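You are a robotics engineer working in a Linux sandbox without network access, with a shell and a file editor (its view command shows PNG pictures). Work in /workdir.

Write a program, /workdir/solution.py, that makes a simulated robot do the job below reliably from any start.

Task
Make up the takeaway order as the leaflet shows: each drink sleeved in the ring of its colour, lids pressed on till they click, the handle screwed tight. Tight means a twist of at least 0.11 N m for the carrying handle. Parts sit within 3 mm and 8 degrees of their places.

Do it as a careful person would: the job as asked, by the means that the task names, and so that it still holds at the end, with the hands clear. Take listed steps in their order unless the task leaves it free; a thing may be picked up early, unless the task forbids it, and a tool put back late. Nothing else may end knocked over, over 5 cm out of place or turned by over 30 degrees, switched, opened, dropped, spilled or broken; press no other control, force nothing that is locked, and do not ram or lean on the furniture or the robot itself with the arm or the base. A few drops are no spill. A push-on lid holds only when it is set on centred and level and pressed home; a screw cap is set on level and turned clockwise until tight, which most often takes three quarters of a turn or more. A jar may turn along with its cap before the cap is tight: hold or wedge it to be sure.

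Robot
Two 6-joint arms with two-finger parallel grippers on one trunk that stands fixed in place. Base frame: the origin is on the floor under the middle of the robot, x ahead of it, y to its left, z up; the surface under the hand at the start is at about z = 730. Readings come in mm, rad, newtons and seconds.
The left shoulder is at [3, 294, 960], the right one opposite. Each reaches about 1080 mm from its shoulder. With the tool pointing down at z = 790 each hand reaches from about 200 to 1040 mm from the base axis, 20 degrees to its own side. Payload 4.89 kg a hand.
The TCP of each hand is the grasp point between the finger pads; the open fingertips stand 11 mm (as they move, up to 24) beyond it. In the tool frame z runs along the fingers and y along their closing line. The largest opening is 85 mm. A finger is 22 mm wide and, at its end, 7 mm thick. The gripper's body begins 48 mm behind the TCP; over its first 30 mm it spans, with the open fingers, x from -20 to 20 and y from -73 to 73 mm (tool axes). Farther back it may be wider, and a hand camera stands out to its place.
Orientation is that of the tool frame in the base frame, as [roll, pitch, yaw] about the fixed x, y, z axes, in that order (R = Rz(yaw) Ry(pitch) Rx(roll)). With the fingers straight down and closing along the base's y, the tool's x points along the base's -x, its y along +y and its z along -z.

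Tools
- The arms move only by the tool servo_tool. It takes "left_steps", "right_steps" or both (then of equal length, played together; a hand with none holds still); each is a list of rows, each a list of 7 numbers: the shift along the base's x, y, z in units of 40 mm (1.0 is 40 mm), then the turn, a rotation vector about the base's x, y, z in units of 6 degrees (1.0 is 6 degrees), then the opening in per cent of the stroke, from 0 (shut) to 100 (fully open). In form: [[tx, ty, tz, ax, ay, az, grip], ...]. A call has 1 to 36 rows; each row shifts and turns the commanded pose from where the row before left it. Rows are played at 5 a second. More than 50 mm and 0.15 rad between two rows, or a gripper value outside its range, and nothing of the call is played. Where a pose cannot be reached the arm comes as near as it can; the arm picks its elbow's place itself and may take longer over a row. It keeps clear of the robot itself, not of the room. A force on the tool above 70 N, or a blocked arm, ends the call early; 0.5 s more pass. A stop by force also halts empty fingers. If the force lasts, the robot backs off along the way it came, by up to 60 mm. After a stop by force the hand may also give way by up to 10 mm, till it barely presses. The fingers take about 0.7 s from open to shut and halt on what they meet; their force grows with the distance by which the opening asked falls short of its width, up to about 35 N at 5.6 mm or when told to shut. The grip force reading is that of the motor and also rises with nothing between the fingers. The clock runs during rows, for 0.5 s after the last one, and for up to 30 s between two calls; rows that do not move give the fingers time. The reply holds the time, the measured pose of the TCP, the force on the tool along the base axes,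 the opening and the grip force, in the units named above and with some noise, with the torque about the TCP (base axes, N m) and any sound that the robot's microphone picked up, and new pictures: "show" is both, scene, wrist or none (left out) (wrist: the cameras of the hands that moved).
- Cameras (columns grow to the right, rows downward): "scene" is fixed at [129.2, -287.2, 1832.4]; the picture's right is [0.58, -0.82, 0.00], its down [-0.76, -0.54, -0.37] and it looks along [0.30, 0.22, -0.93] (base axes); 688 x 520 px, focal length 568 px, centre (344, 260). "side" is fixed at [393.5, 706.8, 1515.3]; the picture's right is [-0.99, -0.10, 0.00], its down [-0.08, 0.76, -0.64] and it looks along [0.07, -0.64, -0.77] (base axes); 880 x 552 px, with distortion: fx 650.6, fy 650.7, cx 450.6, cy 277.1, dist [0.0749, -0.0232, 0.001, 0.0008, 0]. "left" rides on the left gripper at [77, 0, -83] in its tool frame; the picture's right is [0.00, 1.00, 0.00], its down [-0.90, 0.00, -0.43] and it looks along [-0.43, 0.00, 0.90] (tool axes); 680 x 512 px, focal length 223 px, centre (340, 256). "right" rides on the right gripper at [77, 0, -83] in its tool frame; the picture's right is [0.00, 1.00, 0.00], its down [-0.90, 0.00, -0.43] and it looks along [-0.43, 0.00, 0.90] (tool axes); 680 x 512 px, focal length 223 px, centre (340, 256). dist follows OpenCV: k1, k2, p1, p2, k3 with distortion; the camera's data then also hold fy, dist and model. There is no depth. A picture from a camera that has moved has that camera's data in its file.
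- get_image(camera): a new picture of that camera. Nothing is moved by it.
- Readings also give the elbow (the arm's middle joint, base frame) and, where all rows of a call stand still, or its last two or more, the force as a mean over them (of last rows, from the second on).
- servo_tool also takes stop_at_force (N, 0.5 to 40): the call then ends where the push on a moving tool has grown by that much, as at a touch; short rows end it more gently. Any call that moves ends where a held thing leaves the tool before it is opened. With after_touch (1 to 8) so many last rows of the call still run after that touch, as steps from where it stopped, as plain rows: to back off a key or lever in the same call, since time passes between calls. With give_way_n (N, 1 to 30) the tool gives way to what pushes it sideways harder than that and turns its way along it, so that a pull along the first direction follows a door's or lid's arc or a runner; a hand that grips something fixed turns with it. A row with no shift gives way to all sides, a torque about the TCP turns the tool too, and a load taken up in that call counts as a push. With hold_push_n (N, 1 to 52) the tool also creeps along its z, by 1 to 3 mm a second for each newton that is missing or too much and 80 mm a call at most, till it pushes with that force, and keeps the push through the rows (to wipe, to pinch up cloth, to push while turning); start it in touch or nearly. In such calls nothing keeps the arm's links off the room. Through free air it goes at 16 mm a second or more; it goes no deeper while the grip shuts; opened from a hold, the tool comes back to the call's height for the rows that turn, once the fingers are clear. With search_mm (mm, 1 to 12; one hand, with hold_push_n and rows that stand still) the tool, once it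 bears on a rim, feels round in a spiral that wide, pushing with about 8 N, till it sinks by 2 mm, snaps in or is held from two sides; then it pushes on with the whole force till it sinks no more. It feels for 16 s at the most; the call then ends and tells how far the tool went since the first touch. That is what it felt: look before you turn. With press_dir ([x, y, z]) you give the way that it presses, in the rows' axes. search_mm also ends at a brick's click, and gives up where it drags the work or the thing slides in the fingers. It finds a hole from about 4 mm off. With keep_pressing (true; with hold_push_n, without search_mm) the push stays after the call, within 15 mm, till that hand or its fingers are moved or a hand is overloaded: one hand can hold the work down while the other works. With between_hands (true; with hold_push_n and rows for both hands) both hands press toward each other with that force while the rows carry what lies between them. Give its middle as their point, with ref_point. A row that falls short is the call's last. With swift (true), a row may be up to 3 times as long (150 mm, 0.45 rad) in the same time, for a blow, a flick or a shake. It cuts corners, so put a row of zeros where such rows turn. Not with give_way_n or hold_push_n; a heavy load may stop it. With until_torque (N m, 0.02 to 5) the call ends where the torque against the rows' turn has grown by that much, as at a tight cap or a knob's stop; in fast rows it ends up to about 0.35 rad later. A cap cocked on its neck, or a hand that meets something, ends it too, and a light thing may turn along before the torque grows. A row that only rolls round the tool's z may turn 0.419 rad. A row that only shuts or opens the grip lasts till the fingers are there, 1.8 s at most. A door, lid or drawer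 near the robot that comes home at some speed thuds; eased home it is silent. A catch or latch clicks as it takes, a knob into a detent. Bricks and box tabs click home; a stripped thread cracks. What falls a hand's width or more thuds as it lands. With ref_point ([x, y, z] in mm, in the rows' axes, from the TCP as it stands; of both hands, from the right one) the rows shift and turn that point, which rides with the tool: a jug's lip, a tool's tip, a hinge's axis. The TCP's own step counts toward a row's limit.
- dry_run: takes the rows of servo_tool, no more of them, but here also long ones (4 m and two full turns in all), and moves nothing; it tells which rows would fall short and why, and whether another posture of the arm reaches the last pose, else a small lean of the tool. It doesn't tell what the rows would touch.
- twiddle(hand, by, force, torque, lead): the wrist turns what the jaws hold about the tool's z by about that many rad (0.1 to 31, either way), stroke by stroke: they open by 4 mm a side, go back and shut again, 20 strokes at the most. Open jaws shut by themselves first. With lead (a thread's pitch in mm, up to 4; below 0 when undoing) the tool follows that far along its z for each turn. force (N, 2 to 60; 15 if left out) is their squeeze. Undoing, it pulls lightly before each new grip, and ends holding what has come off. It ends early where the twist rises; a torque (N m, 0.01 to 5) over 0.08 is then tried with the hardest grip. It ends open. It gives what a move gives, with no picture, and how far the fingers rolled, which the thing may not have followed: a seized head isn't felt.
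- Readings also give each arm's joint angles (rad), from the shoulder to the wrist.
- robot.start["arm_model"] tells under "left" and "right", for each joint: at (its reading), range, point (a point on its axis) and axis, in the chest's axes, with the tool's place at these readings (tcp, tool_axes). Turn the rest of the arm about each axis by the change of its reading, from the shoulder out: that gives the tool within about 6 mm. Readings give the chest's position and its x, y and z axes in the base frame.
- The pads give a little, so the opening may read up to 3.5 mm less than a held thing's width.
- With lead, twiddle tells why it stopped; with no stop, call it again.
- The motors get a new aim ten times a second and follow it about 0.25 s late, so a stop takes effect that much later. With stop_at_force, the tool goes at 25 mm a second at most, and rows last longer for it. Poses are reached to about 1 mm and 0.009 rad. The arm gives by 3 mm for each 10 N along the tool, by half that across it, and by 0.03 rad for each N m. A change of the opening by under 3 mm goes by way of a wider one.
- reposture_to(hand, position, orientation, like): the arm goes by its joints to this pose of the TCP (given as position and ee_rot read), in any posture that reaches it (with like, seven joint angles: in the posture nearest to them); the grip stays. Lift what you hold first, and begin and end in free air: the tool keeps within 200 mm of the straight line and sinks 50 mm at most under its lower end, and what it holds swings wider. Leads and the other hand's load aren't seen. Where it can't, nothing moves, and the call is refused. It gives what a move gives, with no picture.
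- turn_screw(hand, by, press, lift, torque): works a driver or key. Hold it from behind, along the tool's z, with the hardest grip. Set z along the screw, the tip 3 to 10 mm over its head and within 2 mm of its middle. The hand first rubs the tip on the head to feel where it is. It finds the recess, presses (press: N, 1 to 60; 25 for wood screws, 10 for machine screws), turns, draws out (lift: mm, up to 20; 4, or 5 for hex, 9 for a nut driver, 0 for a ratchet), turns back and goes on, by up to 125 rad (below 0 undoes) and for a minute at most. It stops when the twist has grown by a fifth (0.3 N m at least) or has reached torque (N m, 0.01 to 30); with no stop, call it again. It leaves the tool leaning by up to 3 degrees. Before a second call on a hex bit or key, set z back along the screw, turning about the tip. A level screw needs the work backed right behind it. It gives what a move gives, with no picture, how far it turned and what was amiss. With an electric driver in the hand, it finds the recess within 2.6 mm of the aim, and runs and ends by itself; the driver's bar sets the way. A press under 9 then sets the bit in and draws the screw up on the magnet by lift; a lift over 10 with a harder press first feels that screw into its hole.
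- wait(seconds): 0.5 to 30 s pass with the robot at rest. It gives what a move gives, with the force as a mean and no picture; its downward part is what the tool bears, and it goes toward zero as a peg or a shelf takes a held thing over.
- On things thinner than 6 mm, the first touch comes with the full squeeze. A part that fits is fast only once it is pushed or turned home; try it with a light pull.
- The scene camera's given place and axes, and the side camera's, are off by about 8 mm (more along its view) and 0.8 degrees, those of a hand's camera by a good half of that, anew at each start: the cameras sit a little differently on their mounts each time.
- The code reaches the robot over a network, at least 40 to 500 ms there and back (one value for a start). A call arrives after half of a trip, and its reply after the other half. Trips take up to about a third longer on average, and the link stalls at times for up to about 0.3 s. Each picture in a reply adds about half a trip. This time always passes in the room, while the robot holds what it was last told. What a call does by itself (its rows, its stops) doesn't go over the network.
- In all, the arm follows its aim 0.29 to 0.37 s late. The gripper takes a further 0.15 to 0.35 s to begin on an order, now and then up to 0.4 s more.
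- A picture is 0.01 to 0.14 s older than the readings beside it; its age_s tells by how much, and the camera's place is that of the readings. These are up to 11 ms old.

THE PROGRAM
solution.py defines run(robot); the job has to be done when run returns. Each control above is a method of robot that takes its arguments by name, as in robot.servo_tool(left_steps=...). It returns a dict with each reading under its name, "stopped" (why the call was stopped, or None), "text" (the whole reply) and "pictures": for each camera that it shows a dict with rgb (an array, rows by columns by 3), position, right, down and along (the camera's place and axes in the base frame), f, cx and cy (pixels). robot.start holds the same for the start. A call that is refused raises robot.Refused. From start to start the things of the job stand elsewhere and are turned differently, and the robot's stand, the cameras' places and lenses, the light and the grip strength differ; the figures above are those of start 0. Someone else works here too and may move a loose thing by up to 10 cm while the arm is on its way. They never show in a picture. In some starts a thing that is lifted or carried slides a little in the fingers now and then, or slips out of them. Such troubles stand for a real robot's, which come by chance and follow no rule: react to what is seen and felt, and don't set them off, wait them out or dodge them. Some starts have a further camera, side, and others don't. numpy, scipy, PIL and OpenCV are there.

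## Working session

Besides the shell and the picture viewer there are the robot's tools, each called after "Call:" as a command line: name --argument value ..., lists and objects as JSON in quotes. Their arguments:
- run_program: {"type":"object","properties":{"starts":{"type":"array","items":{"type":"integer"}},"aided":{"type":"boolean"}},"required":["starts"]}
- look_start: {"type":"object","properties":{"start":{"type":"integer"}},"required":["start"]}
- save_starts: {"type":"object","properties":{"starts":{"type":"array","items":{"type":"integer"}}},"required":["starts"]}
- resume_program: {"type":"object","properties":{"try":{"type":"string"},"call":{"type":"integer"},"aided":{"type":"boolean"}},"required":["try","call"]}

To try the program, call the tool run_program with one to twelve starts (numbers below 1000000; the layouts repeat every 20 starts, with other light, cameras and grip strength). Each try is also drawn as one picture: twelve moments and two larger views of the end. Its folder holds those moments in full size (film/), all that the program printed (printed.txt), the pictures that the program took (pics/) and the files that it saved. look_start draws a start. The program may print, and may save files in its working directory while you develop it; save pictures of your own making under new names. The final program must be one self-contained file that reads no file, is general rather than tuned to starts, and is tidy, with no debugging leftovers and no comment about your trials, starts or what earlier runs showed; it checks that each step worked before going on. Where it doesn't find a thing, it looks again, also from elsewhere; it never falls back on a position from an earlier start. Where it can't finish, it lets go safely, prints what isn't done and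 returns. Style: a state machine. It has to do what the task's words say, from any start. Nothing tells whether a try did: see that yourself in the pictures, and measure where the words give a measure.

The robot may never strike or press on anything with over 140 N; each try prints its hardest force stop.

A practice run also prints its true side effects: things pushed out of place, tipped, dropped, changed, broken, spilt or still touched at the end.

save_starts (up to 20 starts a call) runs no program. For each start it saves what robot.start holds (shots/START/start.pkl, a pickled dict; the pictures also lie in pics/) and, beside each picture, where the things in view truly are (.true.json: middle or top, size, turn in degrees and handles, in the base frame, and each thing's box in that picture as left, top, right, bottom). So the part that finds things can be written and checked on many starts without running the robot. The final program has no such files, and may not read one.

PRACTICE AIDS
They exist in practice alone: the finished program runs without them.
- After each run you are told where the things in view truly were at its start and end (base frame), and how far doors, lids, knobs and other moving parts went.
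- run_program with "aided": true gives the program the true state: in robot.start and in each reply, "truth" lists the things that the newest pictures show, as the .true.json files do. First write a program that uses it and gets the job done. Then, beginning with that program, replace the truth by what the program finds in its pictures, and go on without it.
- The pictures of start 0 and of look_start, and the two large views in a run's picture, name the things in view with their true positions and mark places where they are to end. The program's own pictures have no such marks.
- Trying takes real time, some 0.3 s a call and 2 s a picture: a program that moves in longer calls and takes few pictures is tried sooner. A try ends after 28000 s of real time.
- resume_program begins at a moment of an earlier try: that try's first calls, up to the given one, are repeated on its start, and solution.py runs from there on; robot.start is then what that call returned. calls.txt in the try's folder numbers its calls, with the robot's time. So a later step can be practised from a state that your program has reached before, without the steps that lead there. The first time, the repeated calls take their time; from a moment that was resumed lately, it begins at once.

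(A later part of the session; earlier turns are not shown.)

Call:
run_program --starts '[82,84,85,86,87,88,92,93,94,95,96,97]'

```text
start 82: the program ran to its end; ended at 1031 s after 498 calls; force stops 0; side effects: none; picture: runs/019_start82/film.png
truly, at the start (base frame, mm): cup carrier middle [744.0, 69.0, 742.0], turned -88.0 degrees; cup sleeve middle [614.0, 570.0, 747.0], turned -108.0 degrees; espresso cup middle [836.0, -236.0, 763.0], turned 86.0 degrees; cream pot middle [809.0, 550.0, 742.0], turned 162.0 degrees; cup sleeve middle [631.0, -264.0, 747.0], turned 71.0 degrees; decaf cup middle [734.0, 310.0, 763.0], turned -88.0 degrees; cream pot middle [536.0, -35.0, 742.0], turned -18.0 degrees; cup sleeve middle [557.0, 229.0, 747.0], turned -31.0 degrees; macchiato cup middle [869.0, 380.0, 763.0], turned 60.0 degrees; cream pot middle [1014.0, 460.0, 742.0], turned -118.0 degrees; cup sleeve middle [716.0, -243.0, 747.0], turned -96.0 degrees; mocha cup middle [800.0, -148.0, 763.0], turned -91.0 degrees; cream pot middle [537.0, -106.0, 742.0], turned 167.0 degrees; wrapped biscuit middle [546.0, 128.0, 761.0], turned -96.0 degrees; wrapped biscuit middle [538.0, 49.0, 761.0], turned -96.0 degrees; sip lid middle [528.0, 355.0, 738.0], turned -58.0 degrees
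truly, at the end (base frame, mm): cup carrier middle [744.0, 70.0, 742.0], turned -88.0 degrees; cup sleeve middle [790.0, 123.0, 762.0], turned 145.0 degrees; espresso cup middle [790.0, 123.0, 770.0], turned 39.0 degrees; cream pot middle [706.0, 190.0, 749.0], turned 44.0 degrees; cup sleeve middle [698.0, 16.0, 762.0], turned 163.0 degrees; decaf cup middle [793.0, 20.0, 770.0], turned -180.0 degrees; cream pot middle [717.0, -54.0, 749.0], turned 4.0 degrees; cup sleeve middle [694.0, 120.0, 762.0], turned 66.0 degrees; macchiato cup middle [694.0, 120.0, 770.0], turned 143.0 degrees; cream pot middle [771.0, 192.0, 749.0], turned 93.0 degrees; cup sleeve middle [793.0, 20.0, 762.0], turned -9.0 degrees; mocha cup middle [698.0, 16.0, 770.0], turned 43.0 degrees; cream pot middle [780.0, -52.0, 749.0], turned -166.0 degrees; wrapped biscuit middle [813.0, 73.0, 763.0], turned -88.0 degrees; wrapped biscuit middle [675.0, 66.0, 763.0], turned -87.0 degrees; sip lid middle [694.0, 120.0, 807.0], turned -81.0 degrees
In take: the fingers missed the sleeve
The order is made up.

start 84: the program ran to its end; ended at 926 s after 479 calls; force stops 0; side effects: none; picture: runs/019_start84/film.png
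truly, at the start (base frame, mm): cup carrier middle [635.0, 10.0, 742.0], turned -87.0 degrees; cup sleeve middle [660.0, 328.0, 747.0], turned 114.0 degrees; espresso cup middle [706.0, -519.0, 763.0], turned 157.0 degrees; cream pot middle [756.0, 429.0, 742.0], turned -145.0 degrees; cup sleeve middle [447.0, -388.0, 747.0], turned 25.0 degrees; decaf cup middle [743.0, 239.0, 763.0], turned 77.0 degrees; cream pot middle [542.0, -388.0, 742.0], turned 167.0 degrees; cup sleeve middle [500.0, 269.0, 747.0], turned -94.0 degrees; macchiato cup middle [450.0, 474.0, 763.0], turned -83.0 degrees; cream pot middle [575.0, 220.0, 742.0], turned 92.0 degrees; cup sleeve middle [720.0, -338.0, 747.0], turned -147.0 degrees; mocha cup middle [624.0, -291.0, 763.0], turned -69.0 degrees; cream pot middle [739.0, -257.0, 742.0], turned 70.0 degrees; wrapped biscuit middle [421.0, 95.0, 761.0], turned -59.0 degrees; wrapped biscuit middle [462.0, 26.0, 761.0], turned -59.0 degrees; sip lid middle [422.0, 350.0, 738.0], turned 4.0 degrees
truly, at the end (base frame, mm): cup carrier middle [635.0, 10.0, 742.0], turned -87.0 degrees; cup sleeve middle [681.0, 64.0, 762.0], turned 36.0 degrees; espresso cup middle [681.0, 64.0, 770.0], turned -89.0 degrees; cream pot middle [660.0, 134.0, 749.0], turned 160.0 degrees; cup sleeve middle [590.0, -44.0, 762.0], turned 134.0 degrees; decaf cup middle [687.0, -40.0, 770.0], turned -5.0 degrees; cream pot middle [610.0, -114.0, 749.0], turned 121.0 degrees; cup sleeve middle [586.0, 59.0, 762.0], turned -180.0 degrees; macchiato cup middle [585.0, 59.0, 770.0], turned 163.0 degrees; cream pot middle [597.0, 129.0, 749.0], turned 4.0 degrees; cup sleeve middle [687.0, -40.0, 762.0], turned -52.0 degrees; mocha cup middle [590.0, -44.0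, 770.0], turned 25.0 degrees; cream pot middle [674.0, -110.0, 749.0], turned 89.0 degrees; wrapped biscuit middle [706.0, 13.0, 763.0], turned -87.0 degrees; wrapped biscuit middle [566.0, 6.0, 763.0], turned -87.0 degrees; sip lid middle [681.0, 64.0, 807.0], turned 9.0 degrees
The order is made up.

start 85: the program ran to its end; ended at 1034 s after 475 calls; force stops 0; side effects: none; picture: runs/019_start85/film.png
truly, at the start (base frame, mm): cup carrier middle [595.0, 80.0, 742.0], turned -90.0 degrees; cup sleeve middle [575.0, 393.0, 747.0], turned 82.0 degrees; espresso cup middle [842.0, -179.0, 763.0], turned -135.0 degrees; cream pot middle [474.0, 571.0, 742.0], turned -104.0 degrees; cup sleeve middle [554.0, -149.0, 747.0], turned -161.0 degrees; decaf cup middle [457.0, 380.0, 763.0], turned -161.0 degrees; cream pot middle [465.0, -406.0, 742.0], turned 102.0 degrees; cup sleeve middle [441.0, 244.0, 747.0], turned -18.0 degrees; macchiato cup middle [694.0, 468.0, 763.0], turned 159.0 degrees; cream pot middle [674.0, 552.0, 742.0], turned 173.0 degrees; cup sleeve middle [699.0, -256.0, 747.0], turned -3.0 degrees; mocha cup middle [532.0, -232.0, 763.0], turned 178.0 degrees; cream pot middle [576.0, -433.0, 742.0], turned 64.0 degrees; wrapped biscuit middle [412.0, 116.0, 761.0], turned -86.0 degrees; wrapped biscuit middle [418.0, 36.0, 761.0], turned -86.0 degrees; sip lid middle [667.0, 300.0, 738.0], turned -122.0 degrees
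truly, at the end (base frame, mm): cup carrier middle [595.0, 80.0, 742.0], turned -90.0 degrees; cup sleeve middle [643.0, 133.0, 762.0], turned -49.0 degrees; espresso cup middle [643.0, 132.0, 770.0], turned -84.0 degrees; cream pot middle [563.0, 203.0, 749.0], turned -101.0 degrees; cup sleeve middle [547.0, 28.0, 762.0], turned -141.0 degrees; decaf cup middle [643.0, 28.0, 770.0], turned 97.0 degrees; cream pot middle [563.0, -41.0, 749.0], turned -166.0 degrees; cup sleeve middle [547.0, 132.0, 762.0], turned -138.0 degrees; macchiato cup middle [547.0, 132.0, 770.0], turned 51.0 degrees; cream pot middle [627.0, 201.0, 749.0], turned -11.0 degrees; cup sleeve middle [643.0, 28.0, 762.0], turned 81.0 degrees; mocha cup middle [548.0, 28.0, 770.0], turned -98.0 degrees; cream pot middle [626.0, -42.0, 749.0], turned 128.0 degrees; wrapped biscuit middle [525.0, 81.0, 763.0], turned -90.0 degrees; wrapped biscuit middle [666.0, 80.0, 763.0], turned -90.0 degrees; sip lid middle [643.0, 132.0, 807.0], turned -138.0 degrees
In take: the fingers missed the pot
The order is made up.

start 86: the program ran to its end; ended at 979 s after 467 calls; force stops 0; side effects: none; picture: runs/019_start86/film.png
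truly, at the start (base frame, mm): cup carrier middle [633.0, -17.0, 742.0], turned -90.0 degrees; cup sleeve middle [524.0, 440.0, 747.0], turned 172.0 degrees; espresso cup middle [668.0, -353.0, 763.0], turned 45.0 degrees; cream pot middle [769.0, 444.0, 742.0], turned 94.0 degrees; cup sleeve middle [543.0, -269.0, 747.0], turned 120.0 degrees; decaf cup middle [836.0, 285.0, 763.0], turned 117.0 degrees; cream pot middle [612.0, -449.0, 742.0], turned 44.0 degrees; cup sleeve middle [448.0, 210.0, 747.0], turned 90.0 degrees; macchiato cup middle [558.0, 185.0, 763.0], turned 5.0 degrees; cream pot middle [667.0, 262.0, 742.0], turned -164.0 degrees; cup sleeve middle [863.0, -299.0, 747.0], turned 68.0 degrees; mocha cup middle [726.0, -237.0, 763.0], turned -111.0 degrees; cream pot middle [776.0, -65.0, 742.0], turned 149.0 degrees; wrapped biscuit middle [468.0, -41.0, 761.0], turned -98.0 degrees; wrapped biscuit middle [457.0, -120.0, 761.0], turned -98.0 degrees; sip lid middle [461.0, 102.0, 738.0], turned 141.0 degrees
truly, at the end (base frame, mm): cup carrier middle [634.0, -16.0, 742.0], turned -90.0 degrees; cup sleeve middle [681.0, 36.0, 762.0], turned 63.0 degrees; espresso cup middle [681.0, 36.0, 770.0], turned 142.0 degrees; cream pot middle [664.0, 105.0, 749.0], turned 40.0 degrees; cup sleeve middle [587.0, -69.0, 762.0], turned -152.0 degrees; decaf cup middle [683.0, -68.0, 770.0], turned 39.0 degrees; cream pot middle [603.0, -139.0, 749.0], turned -24.0 degrees; cup sleeve middle [586.0, 35.0, 762.0], turned 36.0 degrees; macchiato cup middle [586.0, 35.0, 770.0], turned -69.0 degrees; cream pot middle [602.0, 105.0, 749.0], turned 106.0 degrees; cup sleeve middle [683.0, -68.0, 762.0], turned 115.0 degrees; mocha cup middle [587.0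, -69.0, 770.0], turned 157.0 degrees; cream pot middle [667.0, -138.0, 749.0], turned -129.0 degrees; wrapped biscuit middle [565.0, -18.0, 763.0], turned -90.0 degrees; wrapped biscuit middle [705.0, -17.0, 763.0], turned -89.0 degrees; sip lid middle [586.0, 35.0, 807.0], turned 140.0 degrees
In carry: stopped in row 11 (right hand): the held thing left the tool; the commanded pose is now the measured
The order is made up.

start 87: the program ran to its end; ended at 1082 s after 476 calls; force stops 0; side effects: none; picture: runs/019_start87/film.png
truly, at the start (base frame, mm): cup carrier middle [712.0, -47.0, 742.0], turned -100.0 degrees; cup sleeve middle [834.0, 253.0, 747.0], turned -72.0 degrees; espresso cup middle [709.0, -605.0, 763.0], turned -131.0 degrees; cream pot middle [521.0, 146.0, 742.0], turned 174.0 degrees; cup sleeve middle [875.0, -316.0, 747.0], turned 168.0 degrees; decaf cup middle [729.0, 255.0, 763.0], turned -83.0 degrees; cream pot middle [618.0, -584.0, 742.0], turned -161.0 degrees; cup sleeve middle [767.0, 373.0, 747.0], turned -105.0 degrees; macchiato cup middle [631.0, 301.0, 763.0], turned 21.0 degrees; cream pot middle [586.0, 381.0, 742.0], turned 6.0 degrees; cup sleeve middle [891.0, -457.0, 747.0], turned 113.0 degrees; mocha cup middle [735.0, -513.0, 763.0], turned -168.0 degrees; cream pot middle [769.0, -368.0, 742.0], turned 25.0 degrees; wrapped biscuit middle [490.0, -66.0, 761.0], turned -88.0 degrees; wrapped biscuit middle [493.0, -146.0, 761.0], turned -88.0 degrees; sip lid middle [506.0, 69.0, 738.0], turned -169.0 degrees
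truly, at the end (base frame, mm): cup carrier middle [669.0, -83.0, 742.0], turned -101.0 degrees; cup sleeve middle [727.0, -41.0, 762.0], turned -169.0 degrees; espresso cup middle [726.0, -42.0, 770.0], turned -24.0 degrees; cream pot middle [661.0, 42.0, 749.0], turned 165.0 degrees; cup sleeve middle [706.0, -143.0, 762.0], turned -153.0 degrees; decaf cup middle [706.0, -143.0, 770.0], turned 179.0 degrees; cream pot middle [613.0, -196.0, 749.0], turned 176.0 degrees; cup sleeve middle [632.0, -22.0, 762.0], turned -59.0 degrees; macchiato cup middle [632.0, -23.0, 770.0], turned -83.0 degrees; cream pot middle [724.0, 30.0, 749.0], turned -140.0 degrees; cup sleeve middle [612.0, -125.0, 762.0], turned -154.0 degrees; mocha cup middle [612.0, -124.0, 770.0], turned -9.0 degrees; cream pot middle [676.0, -209.0, 749.0], turned 67.0 degrees; wrapped biscuit middle [600.0, -69.0, 763.0], turned -101.0 degrees; wrapped biscuit middle [737.0, -97.0, 763.0], turned -101.0 degrees; sip lid middle [632.0, -23.0, 807.0], turned -111.0 degrees
In calibrate: the left camera's pictures of the carrier disagree
The order is made up.

start 88: the program ran to its end; ended at 889 s after 440 calls; force stops 0; side effects: none; picture: runs/019_start88/film.png
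truly, at the start (base frame, mm): cup carrier middle [574.0, 38.0, 742.0], turned -88.0 degrees; cup sleeve middle [617.0, 440.0, 747.0], turned -31.0 degrees; espresso cup middle [611.0, -309.0, 763.0], turned -54.0 degrees; cream pot middle [516.0, 424.0, 742.0], turned 111.0 degrees; cup sleeve middle [340.0, -110.0, 747.0], turned 130.0 degrees; decaf cup middle [352.0, 145.0, 763.0], turned -79.0 degrees; cream pot middle [463.0, -405.0, 742.0], turned 168.0 degrees; cup sleeve middle [657.0, 339.0, 747.0], turned -36.0 degrees; macchiato cup middle [510.0, 506.0, 763.0], turned 144.0 degrees; cream pot middle [356.0, 285.0, 742.0], turned -62.0 degrees; cup sleeve middle [499.0, -297.0, 747.0], turned 19.0 degrees; mocha cup middle [636.0, -192.0, 763.0], turned 91.0 degrees; cream pot middle [753.0, -277.0, 742.0], turned 157.0 degrees; wrapped biscuit middle [392.0, 64.0, 761.0], turned -81.0 degrees; wrapped biscuit middle [405.0, -15.0, 761.0], turned -81.0 degrees; sip lid middle [482.0, 244.0, 738.0], turned -82.0 degrees
truly, at the end (base frame, mm): cup carrier middle [574.0, 37.0, 742.0], turned -88.0 degrees; cup sleeve middle [525.0, 87.0, 762.0], turned -129.0 degrees; espresso cup middle [621.0, 91.0, 770.0], turned 41.0 degrees; cream pot middle [602.0, 161.0, 749.0], turned 1.0 degrees; cup sleeve middle [529.0, -17.0, 762.0], turned -165.0 degrees; decaf cup middle [624.0, -13.0, 770.0], turned -35.0 degrees; cream pot middle [548.0, -85.0, 749.0], turned 97.0 degrees; cup sleeve middle [621.0, 91.0, 762.0], turned -100.0 degrees; macchiato cup middle [525.0, 86.0, 770.0], turned 28.0 degrees; cream pot middle [537.0, 158.0, 749.0], turned -162.0 degrees; cup sleeve middle [624.0, -13.0, 762.0], turned 111.0 degrees; mocha cup middle [529.0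, -18.0, 770.0], turned 155.0 degrees; cream pot middle [611.0, -84.0, 749.0], turned -164.0 degrees; wrapped biscuit middle [505.0, 34.0, 763.0], turned -88.0 degrees; wrapped biscuit middle [644.0, 40.0, 763.0], turned -88.0 degrees; sip lid middle [525.0, 86.0, 807.0], turned -88.0 degrees
The order is made up.

start 92: the program ran to its end; ended at 1196 s after 461 calls; force stops 0; side effects: none; picture: runs/019_start92/film.png
truly, at the start (base frame, mm): cup carrier middle [746.0, 126.0, 742.0], turned 97.0 degrees; cup sleeve middle [523.0, 158.0, 747.0], turned 121.0 degrees; espresso cup middle [750.0, -441.0, 763.0], turned -155.0 degrees; cream pot middle [581.0, 445.0, 742.0], turned 87.0 degrees; cup sleeve middle [810.0, -87.0, 747.0], turned -83.0 degrees; decaf cup middle [715.0, 382.0, 763.0], turned 76.0 degrees; cream pot middle [511.0, -403.0, 742.0], turned 72.0 degrees; cup sleeve middle [545.0, 553.0, 747.0], turned -73.0 degrees; macchiato cup middle [864.0, 419.0, 763.0], turned 49.0 degrees; cream pot middle [514.0, 400.0, 742.0], turned 0.0 degrees; cup sleeve middle [759.0, -345.0, 747.0], turned -107.0 degrees; mocha cup middle [625.0, -120.0, 763.0], turned -28.0 degrees; cream pot middle [539.0, -295.0, 742.0], turned -83.0 degrees; wrapped biscuit middle [530.0, 70.0, 761.0], turned -90.0 degrees; wrapped biscuit middle [530.0, -10.0, 761.0], turned -90.0 degrees; sip lid middle [603.0, 363.0, 738.0], turned -88.0 degrees
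truly, at the end (base frame, mm): cup carrier middle [747.0, 124.0, 742.0], turned 96.0 degrees; cup sleeve middle [800.0, 78.0, 762.0], turned -94.0 degrees; espresso cup middle [705.0, 66.0, 770.0], turned 136.0 degrees; cream pot middle [765.0, 249.0, 749.0], turned -44.0 degrees; cup sleeve middle [694.0, 171.0, 762.0], turned -134.0 degrees; decaf cup middle [694.0, 171.0, 770.0], turned -17.0 degrees; cream pot middle [793.0, 6.0, 749.0], turned 137.0 degrees; cup sleeve middle [788.0, 181.0, 762.0], turned -7.0 degrees; macchiato cup middle [800.0, 78.0, 770.0], turned -46.0 degrees; cream pot middle [702.0, 242.0, 749.0], turned 72.0 degrees; cup sleeve middle [705.0, 66.0, 762.0], turned -76.0 degrees; mocha cup middle [788.0, 182.0, 770.0], turned -77.0 degrees; cream pot middle [728.0, -1.0, 749.0], turned -103.0 degrees; wrapped biscuit middle [678.0, 115.0, 763.0], turned -84.0 degrees; wrapped biscuit middle [816.0, 131.0, 763.0], turned -84.0 degrees; sip lid middle [788.0, 182.0, 807.0], turned -74.0 degrees
The order is made up.

start 93: the program ran to its end; ended at 1136 s after 514 calls; force stops 0; side effects: none; picture: runs/019_start93/film.png
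truly, at the start (base frame, mm): cup carrier middle [595.0, -20.0, 742.0], turned -90.0 degrees; cup sleeve middle [625.0, 435.0, 747.0], turned 60.0 degrees; espresso cup middle [676.0, -304.0, 763.0], turned 7.0 degrees; cream pot middle [525.0, 267.0, 742.0], turned -95.0 degrees; cup sleeve middle [862.0, -234.0, 747.0], turned -157.0 degrees; decaf cup middle [731.0, 258.0, 763.0], turned -29.0 degrees; cream pot middle [715.0, -223.0, 742.0], turned -136.0 degrees; cup sleeve middle [621.0, 277.0, 747.0], turned -95.0 degrees; macchiato cup middle [460.0, 467.0, 763.0], turned -37.0 degrees; cream pot middle [407.0, 158.0, 742.0], turned 19.0 degrees; cup sleeve middle [422.0, -369.0, 747.0], turned -69.0 degrees; mocha cup middle [444.0, -241.0, 763.0], turned 142.0 degrees; cream pot middle [625.0, -476.0, 742.0], turned 36.0 degrees; wrapped biscuit middle [394.0, 75.0, 761.0], turned -70.0 degrees; wrapped biscuit middle [421.0, 0.0, 761.0], turned -70.0 degrees; sip lid middle [587.0, 187.0, 738.0], turned 171.0 degrees
truly, at the end (base frame, mm): cup carrier middle [594.0, -19.0, 742.0], turned -90.0 degrees; cup sleeve middle [546.0, 33.0, 762.0], turned -46.0 degrees; espresso cup middle [643.0, 33.0, 770.0], turned 98.0 degrees; cream pot middle [627.0, 102.0, 749.0], turned -123.0 degrees; cup sleeve middle [641.0, -71.0, 762.0], turned -106.0 degrees; decaf cup middle [642.0, -71.0, 770.0], turned -116.0 degrees; cream pot middle [626.0, -142.0, 749.0], turned -117.0 degrees; cup sleeve middle [643.0, 33.0, 762.0], turned 148.0 degrees; macchiato cup middle [546.0, 33.0, 770.0], turned 22.0 degrees; cream pot middle [564.0, 103.0, 749.0], turned -67.0 degrees; cup sleeve middle [546.0, -70.0, 762.0], turned 77.0 degrees; mocha cup middle [546.0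, -71.0, 770.0], turned 48.0 degrees; cream pot middle [562.0, -141.0, 749.0], turned -13.0 degrees; wrapped biscuit middle [665.0, -19.0, 763.0], turned -90.0 degrees; wrapped biscuit middle [525.0, -18.0, 763.0], turned -90.0 degrees; sip lid middle [643.0, 33.0, 807.0], turned -101.0 degrees
In take: the fingers missed the pot
In take: stopped in row 3 (right hand): the held thing left the tool; the commanded pose is now the measured o
The order is made up.

start 94: the program ran to its end; ended at 1062 s after 474 calls; force stops 0; side effects: none; picture: runs/019_start94/film.png
truly, at the start (base frame, mm): cup carrier middle [585.0, 78.0, 742.0], turned -91.0 degrees; cup sleeve middle [688.0, 527.0, 747.0], turned -66.0 degrees; espresso cup middle [765.0, -163.0, 763.0], turned -74.0 degrees; cream pot middle [626.0, 284.0, 742.0], turned 147.0 degrees; cup sleeve middle [521.0, -239.0, 747.0], turned 98.0 degrees; decaf cup middle [569.0, 427.0, 763.0], turned -177.0 degrees; cream pot middle [436.0, -369.0, 742.0], turned 83.0 degrees; cup sleeve middle [354.0, 310.0, 747.0], turned 43.0 degrees; macchiato cup middle [747.0, 353.0, 763.0], turned 11.0 degrees; cream pot middle [496.0, 598.0, 742.0], turned -97.0 degrees; cup sleeve middle [689.0, -403.0, 747.0], turned 55.0 degrees; mocha cup middle [603.0, -141.0, 763.0], turned -85.0 degrees; cream pot middle [729.0, -17.0, 742.0], turned 95.0 degrees; wrapped biscuit middle [426.0, 67.0, 761.0], turned -99.0 degrees; wrapped biscuit middle [414.0, -12.0, 761.0], turned -99.0 degrees; sip lid middle [537.0, 318.0, 738.0], turned -82.0 degrees
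truly, at the end (base frame, mm): cup carrier middle [585.0, 80.0, 742.0], turned -91.0 degrees; cup sleeve middle [633.0, 132.0, 762.0], turned 2.0 degrees; espresso cup middle [634.0, 132.0, 770.0], turned 6.0 degrees; cream pot middle [618.0, 201.0, 749.0], turned 69.0 degrees; cup sleeve middle [537.0, 29.0, 762.0], turned 113.0 degrees; decaf cup middle [633.0, 27.0, 770.0], turned 78.0 degrees; cream pot middle [552.0, -41.0, 749.0], turned 52.0 degrees; cup sleeve middle [537.0, 133.0, 762.0], turned -54.0 degrees; macchiato cup middle [538.0, 133.0, 770.0], turned -86.0 degrees; cream pot middle [554.0, 202.0, 749.0], turned -96.0 degrees; cup sleeve middle [632.0, 27.0, 762.0], turned 153.0 degrees; mocha cup middle [537.0, 29.0, 770.0], turned -71.0 degrees; cream pot middle [616.0, -43.0, 749.0], turned 161.0 degrees; wrapped biscuit middle [515.0, 80.0, 763.0], turned -90.0 degrees; wrapped biscuit middle [655.0, 79.0, 763.0], turned -91.0 degrees; sip lid middle [634.0, 132.0, 807.0], turned -41.0 degrees
In carry: stopped in row 8 (right hand): the held thing left the tool; the commanded pose is now the measured 
The order is made up.

start 95: the program ran to its end; ended at 948 s after 500 calls; force stops 0; side effects: none; picture: runs/019_start95/film.png
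truly, at the start (base frame, mm): cup carrier middle [629.0, 20.0, 742.0], turned -93.0 degrees; cup sleeve middle [574.0, 374.0, 747.0], turned 59.0 degrees; espresso cup middle [414.0, -356.0, 763.0], turned -170.0 degrees; cream pot middle [451.0, 311.0, 742.0], turned 101.0 degrees; cup sleeve middle [662.0, -194.0, 747.0], turned 9.0 degrees; decaf cup middle [564.0, 274.0, 763.0], turned -20.0 degrees; cream pot middle [637.0, -303.0, 742.0], turned -66.0 degrees; cup sleeve middle [459.0, 528.0, 747.0], turned -22.0 degrees; macchiato cup middle [670.0, 253.0, 763.0], turned 56.0 degrees; cream pot middle [393.0, 229.0, 742.0], turned 173.0 degrees; cup sleeve middle [519.0, -240.0, 747.0], turned -129.0 degrees; mocha cup middle [425.0, -187.0, 763.0], turned -172.0 degrees; cream pot middle [825.0, -171.0, 742.0], turned 96.0 degrees; wrapped biscuit middle [433.0, 136.0, 761.0], turned -81.0 degrees; wrapped biscuit middle [446.0, 57.0, 761.0], turned -81.0 degrees; sip lid middle [585.0, 475.0, 738.0], turned 81.0 degrees
truly, at the end (base frame, mm): cup carrier middle [625.0, 19.0, 742.0], turned -94.0 degrees; cup sleeve middle [676.0, 67.0, 762.0], turned -85.0 degrees; espresso cup middle [676.0, 67.0, 770.0], turned -77.0 degrees; cream pot middle [666.0, 138.0, 749.0], turned 19.0 degrees; cup sleeve middle [669.0, -35.0, 762.0], turned 142.0 degrees; decaf cup middle [670.0, -35.0, 770.0], turned -109.0 degrees; cream pot middle [585.0, -101.0, 749.0], turned -151.0 degrees; cup sleeve middle [581.0, 74.0, 762.0], turned 29.0 degrees; macchiato cup middle [582.0, 74.0, 770.0], turned -37.0 degrees; cream pot middle [601.0, 143.0, 749.0], turned -118.0 degrees; cup sleeve middle [574.0, -30.0, 762.0], turned -44.0 degrees; mocha cup middle [574.0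, -29.0, 770.0], turned -101.0 degrees; cream pot middle [648.0, -105.0, 749.0], turned -117.0 degrees; wrapped biscuit middle [696.0, 15.0, 763.0], turned -94.0 degrees; wrapped biscuit middle [556.0, 24.0, 763.0], turned -93.0 degrees; sip lid middle [676.0, 67.0, 807.0], turned 66.0 degrees
The order is made up.

start 96: the program ran to its end; ended at 499 s after 211 calls; force stops 0; side effects: none; picture: runs/019_start96/film.png
truly, at the start (base frame, mm): cup carrier middle [566.0, -4.0, 742.0], turned -91.0 degrees; cup sleeve middle [480.0, 204.0, 747.0], turned 82.0 degrees; espresso cup middle [629.0, -334.0, 763.0], turned 120.0 degrees; cream pot middle [587.0, 391.0, 742.0], turned 133.0 degrees; cup sleeve middle [760.0, -383.0, 747.0], turned -138.0 degrees; decaf cup middle [640.0, 254.0, 763.0], turned 13.0 degrees; cream pot middle [374.0, -502.0, 742.0], turned -160.0 degrees; cup sleeve middle [393.0, 213.0, 747.0], turned -94.0 degrees; macchiato cup middle [767.0, 234.0, 763.0], turned -104.0 degrees; cream pot middle [350.0, 293.0, 742.0], turned 111.0 degrees; cup sleeve middle [537.0, -510.0, 747.0], turned -4.0 degrees; mocha cup middle [458.0, -391.0, 763.0], turned -176.0 degrees; cream pot middle [309.0, -218.0, 742.0], turned -89.0 degrees; wrapped biscuit middle [361.0, 90.0, 761.0], turned -92.0 degrees; wrapped biscuit middle [357.0, 10.0, 761.0], turned -92.0 degrees; sip lid middle [447.0, 498.0, 738.0], turned 5.0 degrees
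truly, at the end (base frame, mm): cup carrier middle [563.0, -4.0, 742.0], turned -91.0 degrees; cup sleeve middle [480.0, 204.0, 747.0], turned 82.0 degrees; espresso cup middle [629.0, -334.0, 763.0], turned 120.0 degrees; cream pot middle [587.0, 391.0, 742.0], turned 133.0 degrees; cup sleeve middle [760.0, -383.0, 747.0], turned -138.0 degrees; decaf cup middle [640.0, 254.0, 763.0], turned 13.0 degrees; cream pot middle [374.0, -502.0, 742.0], turned -160.0 degrees; cup sleeve middle [393.0, 213.0, 747.0], turned -94.0 degrees; macchiato cup middle [767.0, 234.0, 763.0], turned -104.0 degrees; cream pot middle [350.0, 293.0, 742.0], turned 111.0 degrees; cup sleeve middle [537.0, -510.0, 747.0], turned -4.0 degrees; mocha cup middle [458.0, -391.0, 763.0], turned -176.0 degrees; cream pot middle [309.0, -218.0, 742.0], turned -89.0 degrees; wrapped biscuit middle [517.0, -9.0, 761.0], turned 138.0 degrees; wrapped biscuit middle [494.0, 0.0, 763.0], turned -91.0 degrees; sip lid middle [447.0, 498.0, 738.0], turned 5.0 degrees
In carry: stopped in row 17 (right hand): the held thing left the tool; the commanded pose is now the measured
In take_stock: not in sight: biscuit
In take_stock: not in sight: biscuit
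In take_stock: not in sight: biscuit
In take_stock: not in sight: biscuit
In take_stock: not in sight: biscuit
In take_stock: not in sight: biscuit
In take_stock: not in sight: biscuit
Not done: biscuit in slot 1; cream pot in well 1; cream pot in well 2; cream pot in well 3; cream pot in well

start 97: the program ran to its end; ended at 893 s after 434 calls; force stops 0; side effects: none; picture: runs/019_start97/film.png
truly, at the start (base frame, mm): cup carrier middle [695.0, -20.0, 742.0], turned -90.0 degrees; cup sleeve middle [854.0, 429.0, 747.0], turned -59.0 degrees; espresso cup middle [715.0, -279.0, 763.0], turned -84.0 degrees; cream pot middle [519.0, 401.0, 742.0], turned -135.0 degrees; cup sleeve middle [681.0, -368.0, 747.0], turned -88.0 degrees; decaf cup middle [643.0, 471.0, 763.0], turned -45.0 degrees; cream pot middle [816.0, -248.0, 742.0], turned 52.0 degrees; cup sleeve middle [713.0, 243.0, 747.0], turned 108.0 degrees; macchiato cup middle [814.0, 306.0, 763.0], turned 171.0 degrees; cream pot middle [613.0, 344.0, 742.0], turned -153.0 degrees; cup sleeve middle [500.0, -494.0, 747.0], turned -10.0 degrees; mocha cup middle [448.0, -264.0, 763.0], turned -65.0 degrees; cream pot middle [543.0, -232.0, 742.0], turned -4.0 degrees; wrapped biscuit middle [513.0, 54.0, 761.0], turned -80.0 degrees; wrapped biscuit middle [527.0, -25.0, 761.0], turned -80.0 degrees; sip lid middle [615.0, 225.0, 738.0], turned -82.0 degrees
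truly, at the end (base frame, mm): cup carrier middle [695.0, -21.0, 742.0], turned -90.0 degrees; cup sleeve middle [744.0, 31.0, 762.0], turned -173.0 degrees; espresso cup middle [744.0, 32.0, 770.0], turned 4.0 degrees; cream pot middle [663.0, 102.0, 749.0], turned -106.0 degrees; cup sleeve middle [743.0, -72.0, 762.0], turned -49.0 degrees; decaf cup middle [743.0, -72.0, 770.0], turned -150.0 degrees; cream pot middle [728.0, -143.0, 749.0], turned 126.0 degrees; cup sleeve middle [647.0, 31.0, 762.0], turned 19.0 degrees; macchiato cup middle [647.0, 31.0, 770.0], turned 76.0 degrees; cream pot middle [726.0, 101.0, 749.0], turned 106.0 degrees; cup sleeve middle [648.0, -73.0, 762.0], turned 106.0 degrees; mocha cup middle [648.0, -73.0, 770.0], turned 21.0 degrees; cream pot middle [663.0, -143.0, 749.0], turned -52.0 degrees; wrapped biscuit middle [765.0, -20.0, 763.0], turned -90.0 degrees; wrapped biscuit middle [626.0, -21.0, 763.0], turned -90.0 degrees; sip lid middle [744.0, 32.0, 807.0], turned -65.0 degrees
The order is made up.
```

```bash
cd /workdir && ls runs | tail -30 && wc -l src/* && cat w/mk.sh && cat w/dbg.py
```

```text
011_start42
011_start52
012_start61
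012_start63
012_start69
012_start70
012_start71
012_start78
013_start63
014_start78
015_start61
016_start78
017_start61
018_start0
018_start22
018_start24
018_start25
018_start27
019_start82
019_start84
019_start85
019_start86
019_start87
019_start88
019_start92
019_start93
019_start94
019_start95
019_start96
019_start97
  234 src/10_model.py
  326 src/20_vision.py
  175 src/30_arm.py
  206 src/40_scene.py
  113 src/50_plan.py
  371 src/60_job.py
 1425 total
cd /workdir; cat src/[0-9]*.py w/dbg.py "$@" > solution.py; python3 -c "import ast;ast.parse(open('solution.py').read())"


# ---- development overlay
import pickle, sys, time, traceback
np.set_printoptions(suppress=True,linewidth=200,precision=1)
D={'n':0,'job':None,'log':[],'t':0}
def P(*a):
    with open('out.txt','a') as f: _print('[%d %.0f]'%(D['n'],D['t']),*a,file=f)
_print=print
def print(*a):
    P('PRINT',*a);_print(*[str(x)[:110] for x in a])
def T(t): return None if t is None else (t.kind,t.place.copy(),t.axes.copy(),t.colour,t.support)
def S(t): return '%s%s %s yaw %.1f tilt %.1f sup %.2f'%(t.kind,'/'+t.colour if t.colour else '',t.place,t.yaw,t.tilt,t.support)
class Rob:
    def __init__(s,r): s.r=r;s.start=r.start;s.Refused=r.Refused
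    def __getattr__(s,name):
        def f(**k):
            r=getattr(s.r,name)(**k);D['n']+=1;D['t']=r.get('clock',D['t'])
            if r.get('heard'): P('   heard',r['heard'])
            if r.get('stopped'):
                h='left' if 'left_steps' in k else 'right'
                P('   stop',r['stopped'][11:85].replace('the force on the tool changed by as much as was asked','touch'),np.array(r[h+'_position']),r[h+'_contact_force'],r[h+'_moment'],r[h+'_grip_width'])
            D['log'].append(('call',D['n'],{a:b for a,b in k.items() if 'steps' not in a},{a:b for a,b in r.items() if a not in('pictures','text')}))
            return r
        return f
_vi=View.__init__
def vi(s,p,m,o): _vi(s,p,m,o);s.id=(D['n'],[a.name for a in D['job'].arms if a.mount is m][0],o);D['log'].append(('pic',s.id,{k:v for k,v in p.items() if k!='rgb'},cv2.imencode('.png',s.rgb,[cv2.IMWRITE_PNG_COMPRESSION,1])[1]))
View.__init__=vi
_fit=fit
def fit(thing,views,span=0.0,freedom=None,others=()):
    r=_fit(thing,views,span,freedom,others);who=sys._getframe(1).f_code.co_name
    if who in('approach','check_hold','sight','track_carrier') or (who=='calibrate' and len(views)>2):
        D['log'].append(('fit',D['n'],who,[v.id for v in views],T(thing),T(r),[T(o) for o in others]))
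        j=D['job'];d=r.place-thing.place
        if who=='check_hold': d=d@j.arm.axes
        if who=='sight': d=r.into(j.scene.carrier).place-j.scene.berths[int(np.argmin([flat_distance(j.scene.goal(b).place,thing.place) for b in j.scene.berths]))].spot
        P('  ',who,S(r),'d',d,'w',j.arm.opening)
    return r
def wrapstate(name):
    g=getattr(Job,name)
    def f(s):
        sc=s.scene
        D['log'].append(('state',D['n'],name,dict(mounts={a.name:a.mount.copy() for a in s.arms},carrier=T(sc.carrier),leaflet=T(sc.leaflet),loose=[T(t) for t in sc.loose],seen=[T(t) for t in sc.seen],berths=[T(b.part) for b in sc.berths],held=T(s.held),arm=s.arm.name,grips=[a.grip for a in s.arms],views=[v.id for v in s.views],
            move=s.move and (T(s.move.part),sc.berths.index(s.move.berth),T(s.move.stopover)))))
        try: r=g(s)
        finally:
            if name=='take_stock':
                if sc.leaflet: P('   ',S(sc.leaflet))
                P('   ',' '.join('%s%s%.2f'%(t.kind[:3],t.place[:2].astype(int),t.support) for t in sc.loose))
        a=s.arm
        if name=='calibrate': P('mounts',*[np.round(a.mount,2).tolist() for a in s.arms])
        elif name=='choose' and r.__name__=='approach': P('=====',a.name,S(s.move.part),'->',s.move.berth.name,s.move.stopover and s.move.stopover.place)
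        else: P(name,'done',a.place,'yaw %.0f pitch %.0f w'%a.pose[1:],a.opening,a.reply.get(a.name+'_grasp_force'),'foot %.1f'%(s.held.out_of(a).place[2]-TABLE) if s.held else '')
        return r
    f.__name__=name;setattr(Job,name,f)
for _n in 'survey calibrate take_stock choose approach take set_down carry align insert press screw release verify inspect recover'.split(): wrapstate(_n)
_tq=Arm.torque
def tq(s):
    r=_tq(s);P('   torque %.3f yaw %.1f z %.1f'%(r,s.pose.yaw,s.place[2]));return r
Arm.torque=tq
_bp=best_pose
def best_pose(scene,arm,held,target,gap):
    p=_bp(scene,arm,held,target,gap)
    if p: P('   plan yaw %.0f pitch %.0f room %.1f reach %.0f'%(p.yaw,p.pitch,clearances(gripper_points(PARTS[target.kind].width+gap)@p.axes.T+p.place,(lambda d:d[np.linalg.norm(d[:,:2]-target.place[:2],axis=1)>10])(scene.obstacles(target))).min(),arm.spare_reach(p)))
    return p
def run(robot):
    try:
        D['job']=Job(Rob(robot));D['job'].run()
    except Exception: P(traceback.format_exc());raise
    finally: pickle.dump(D['log'],open('log.pkl','wb'))
```

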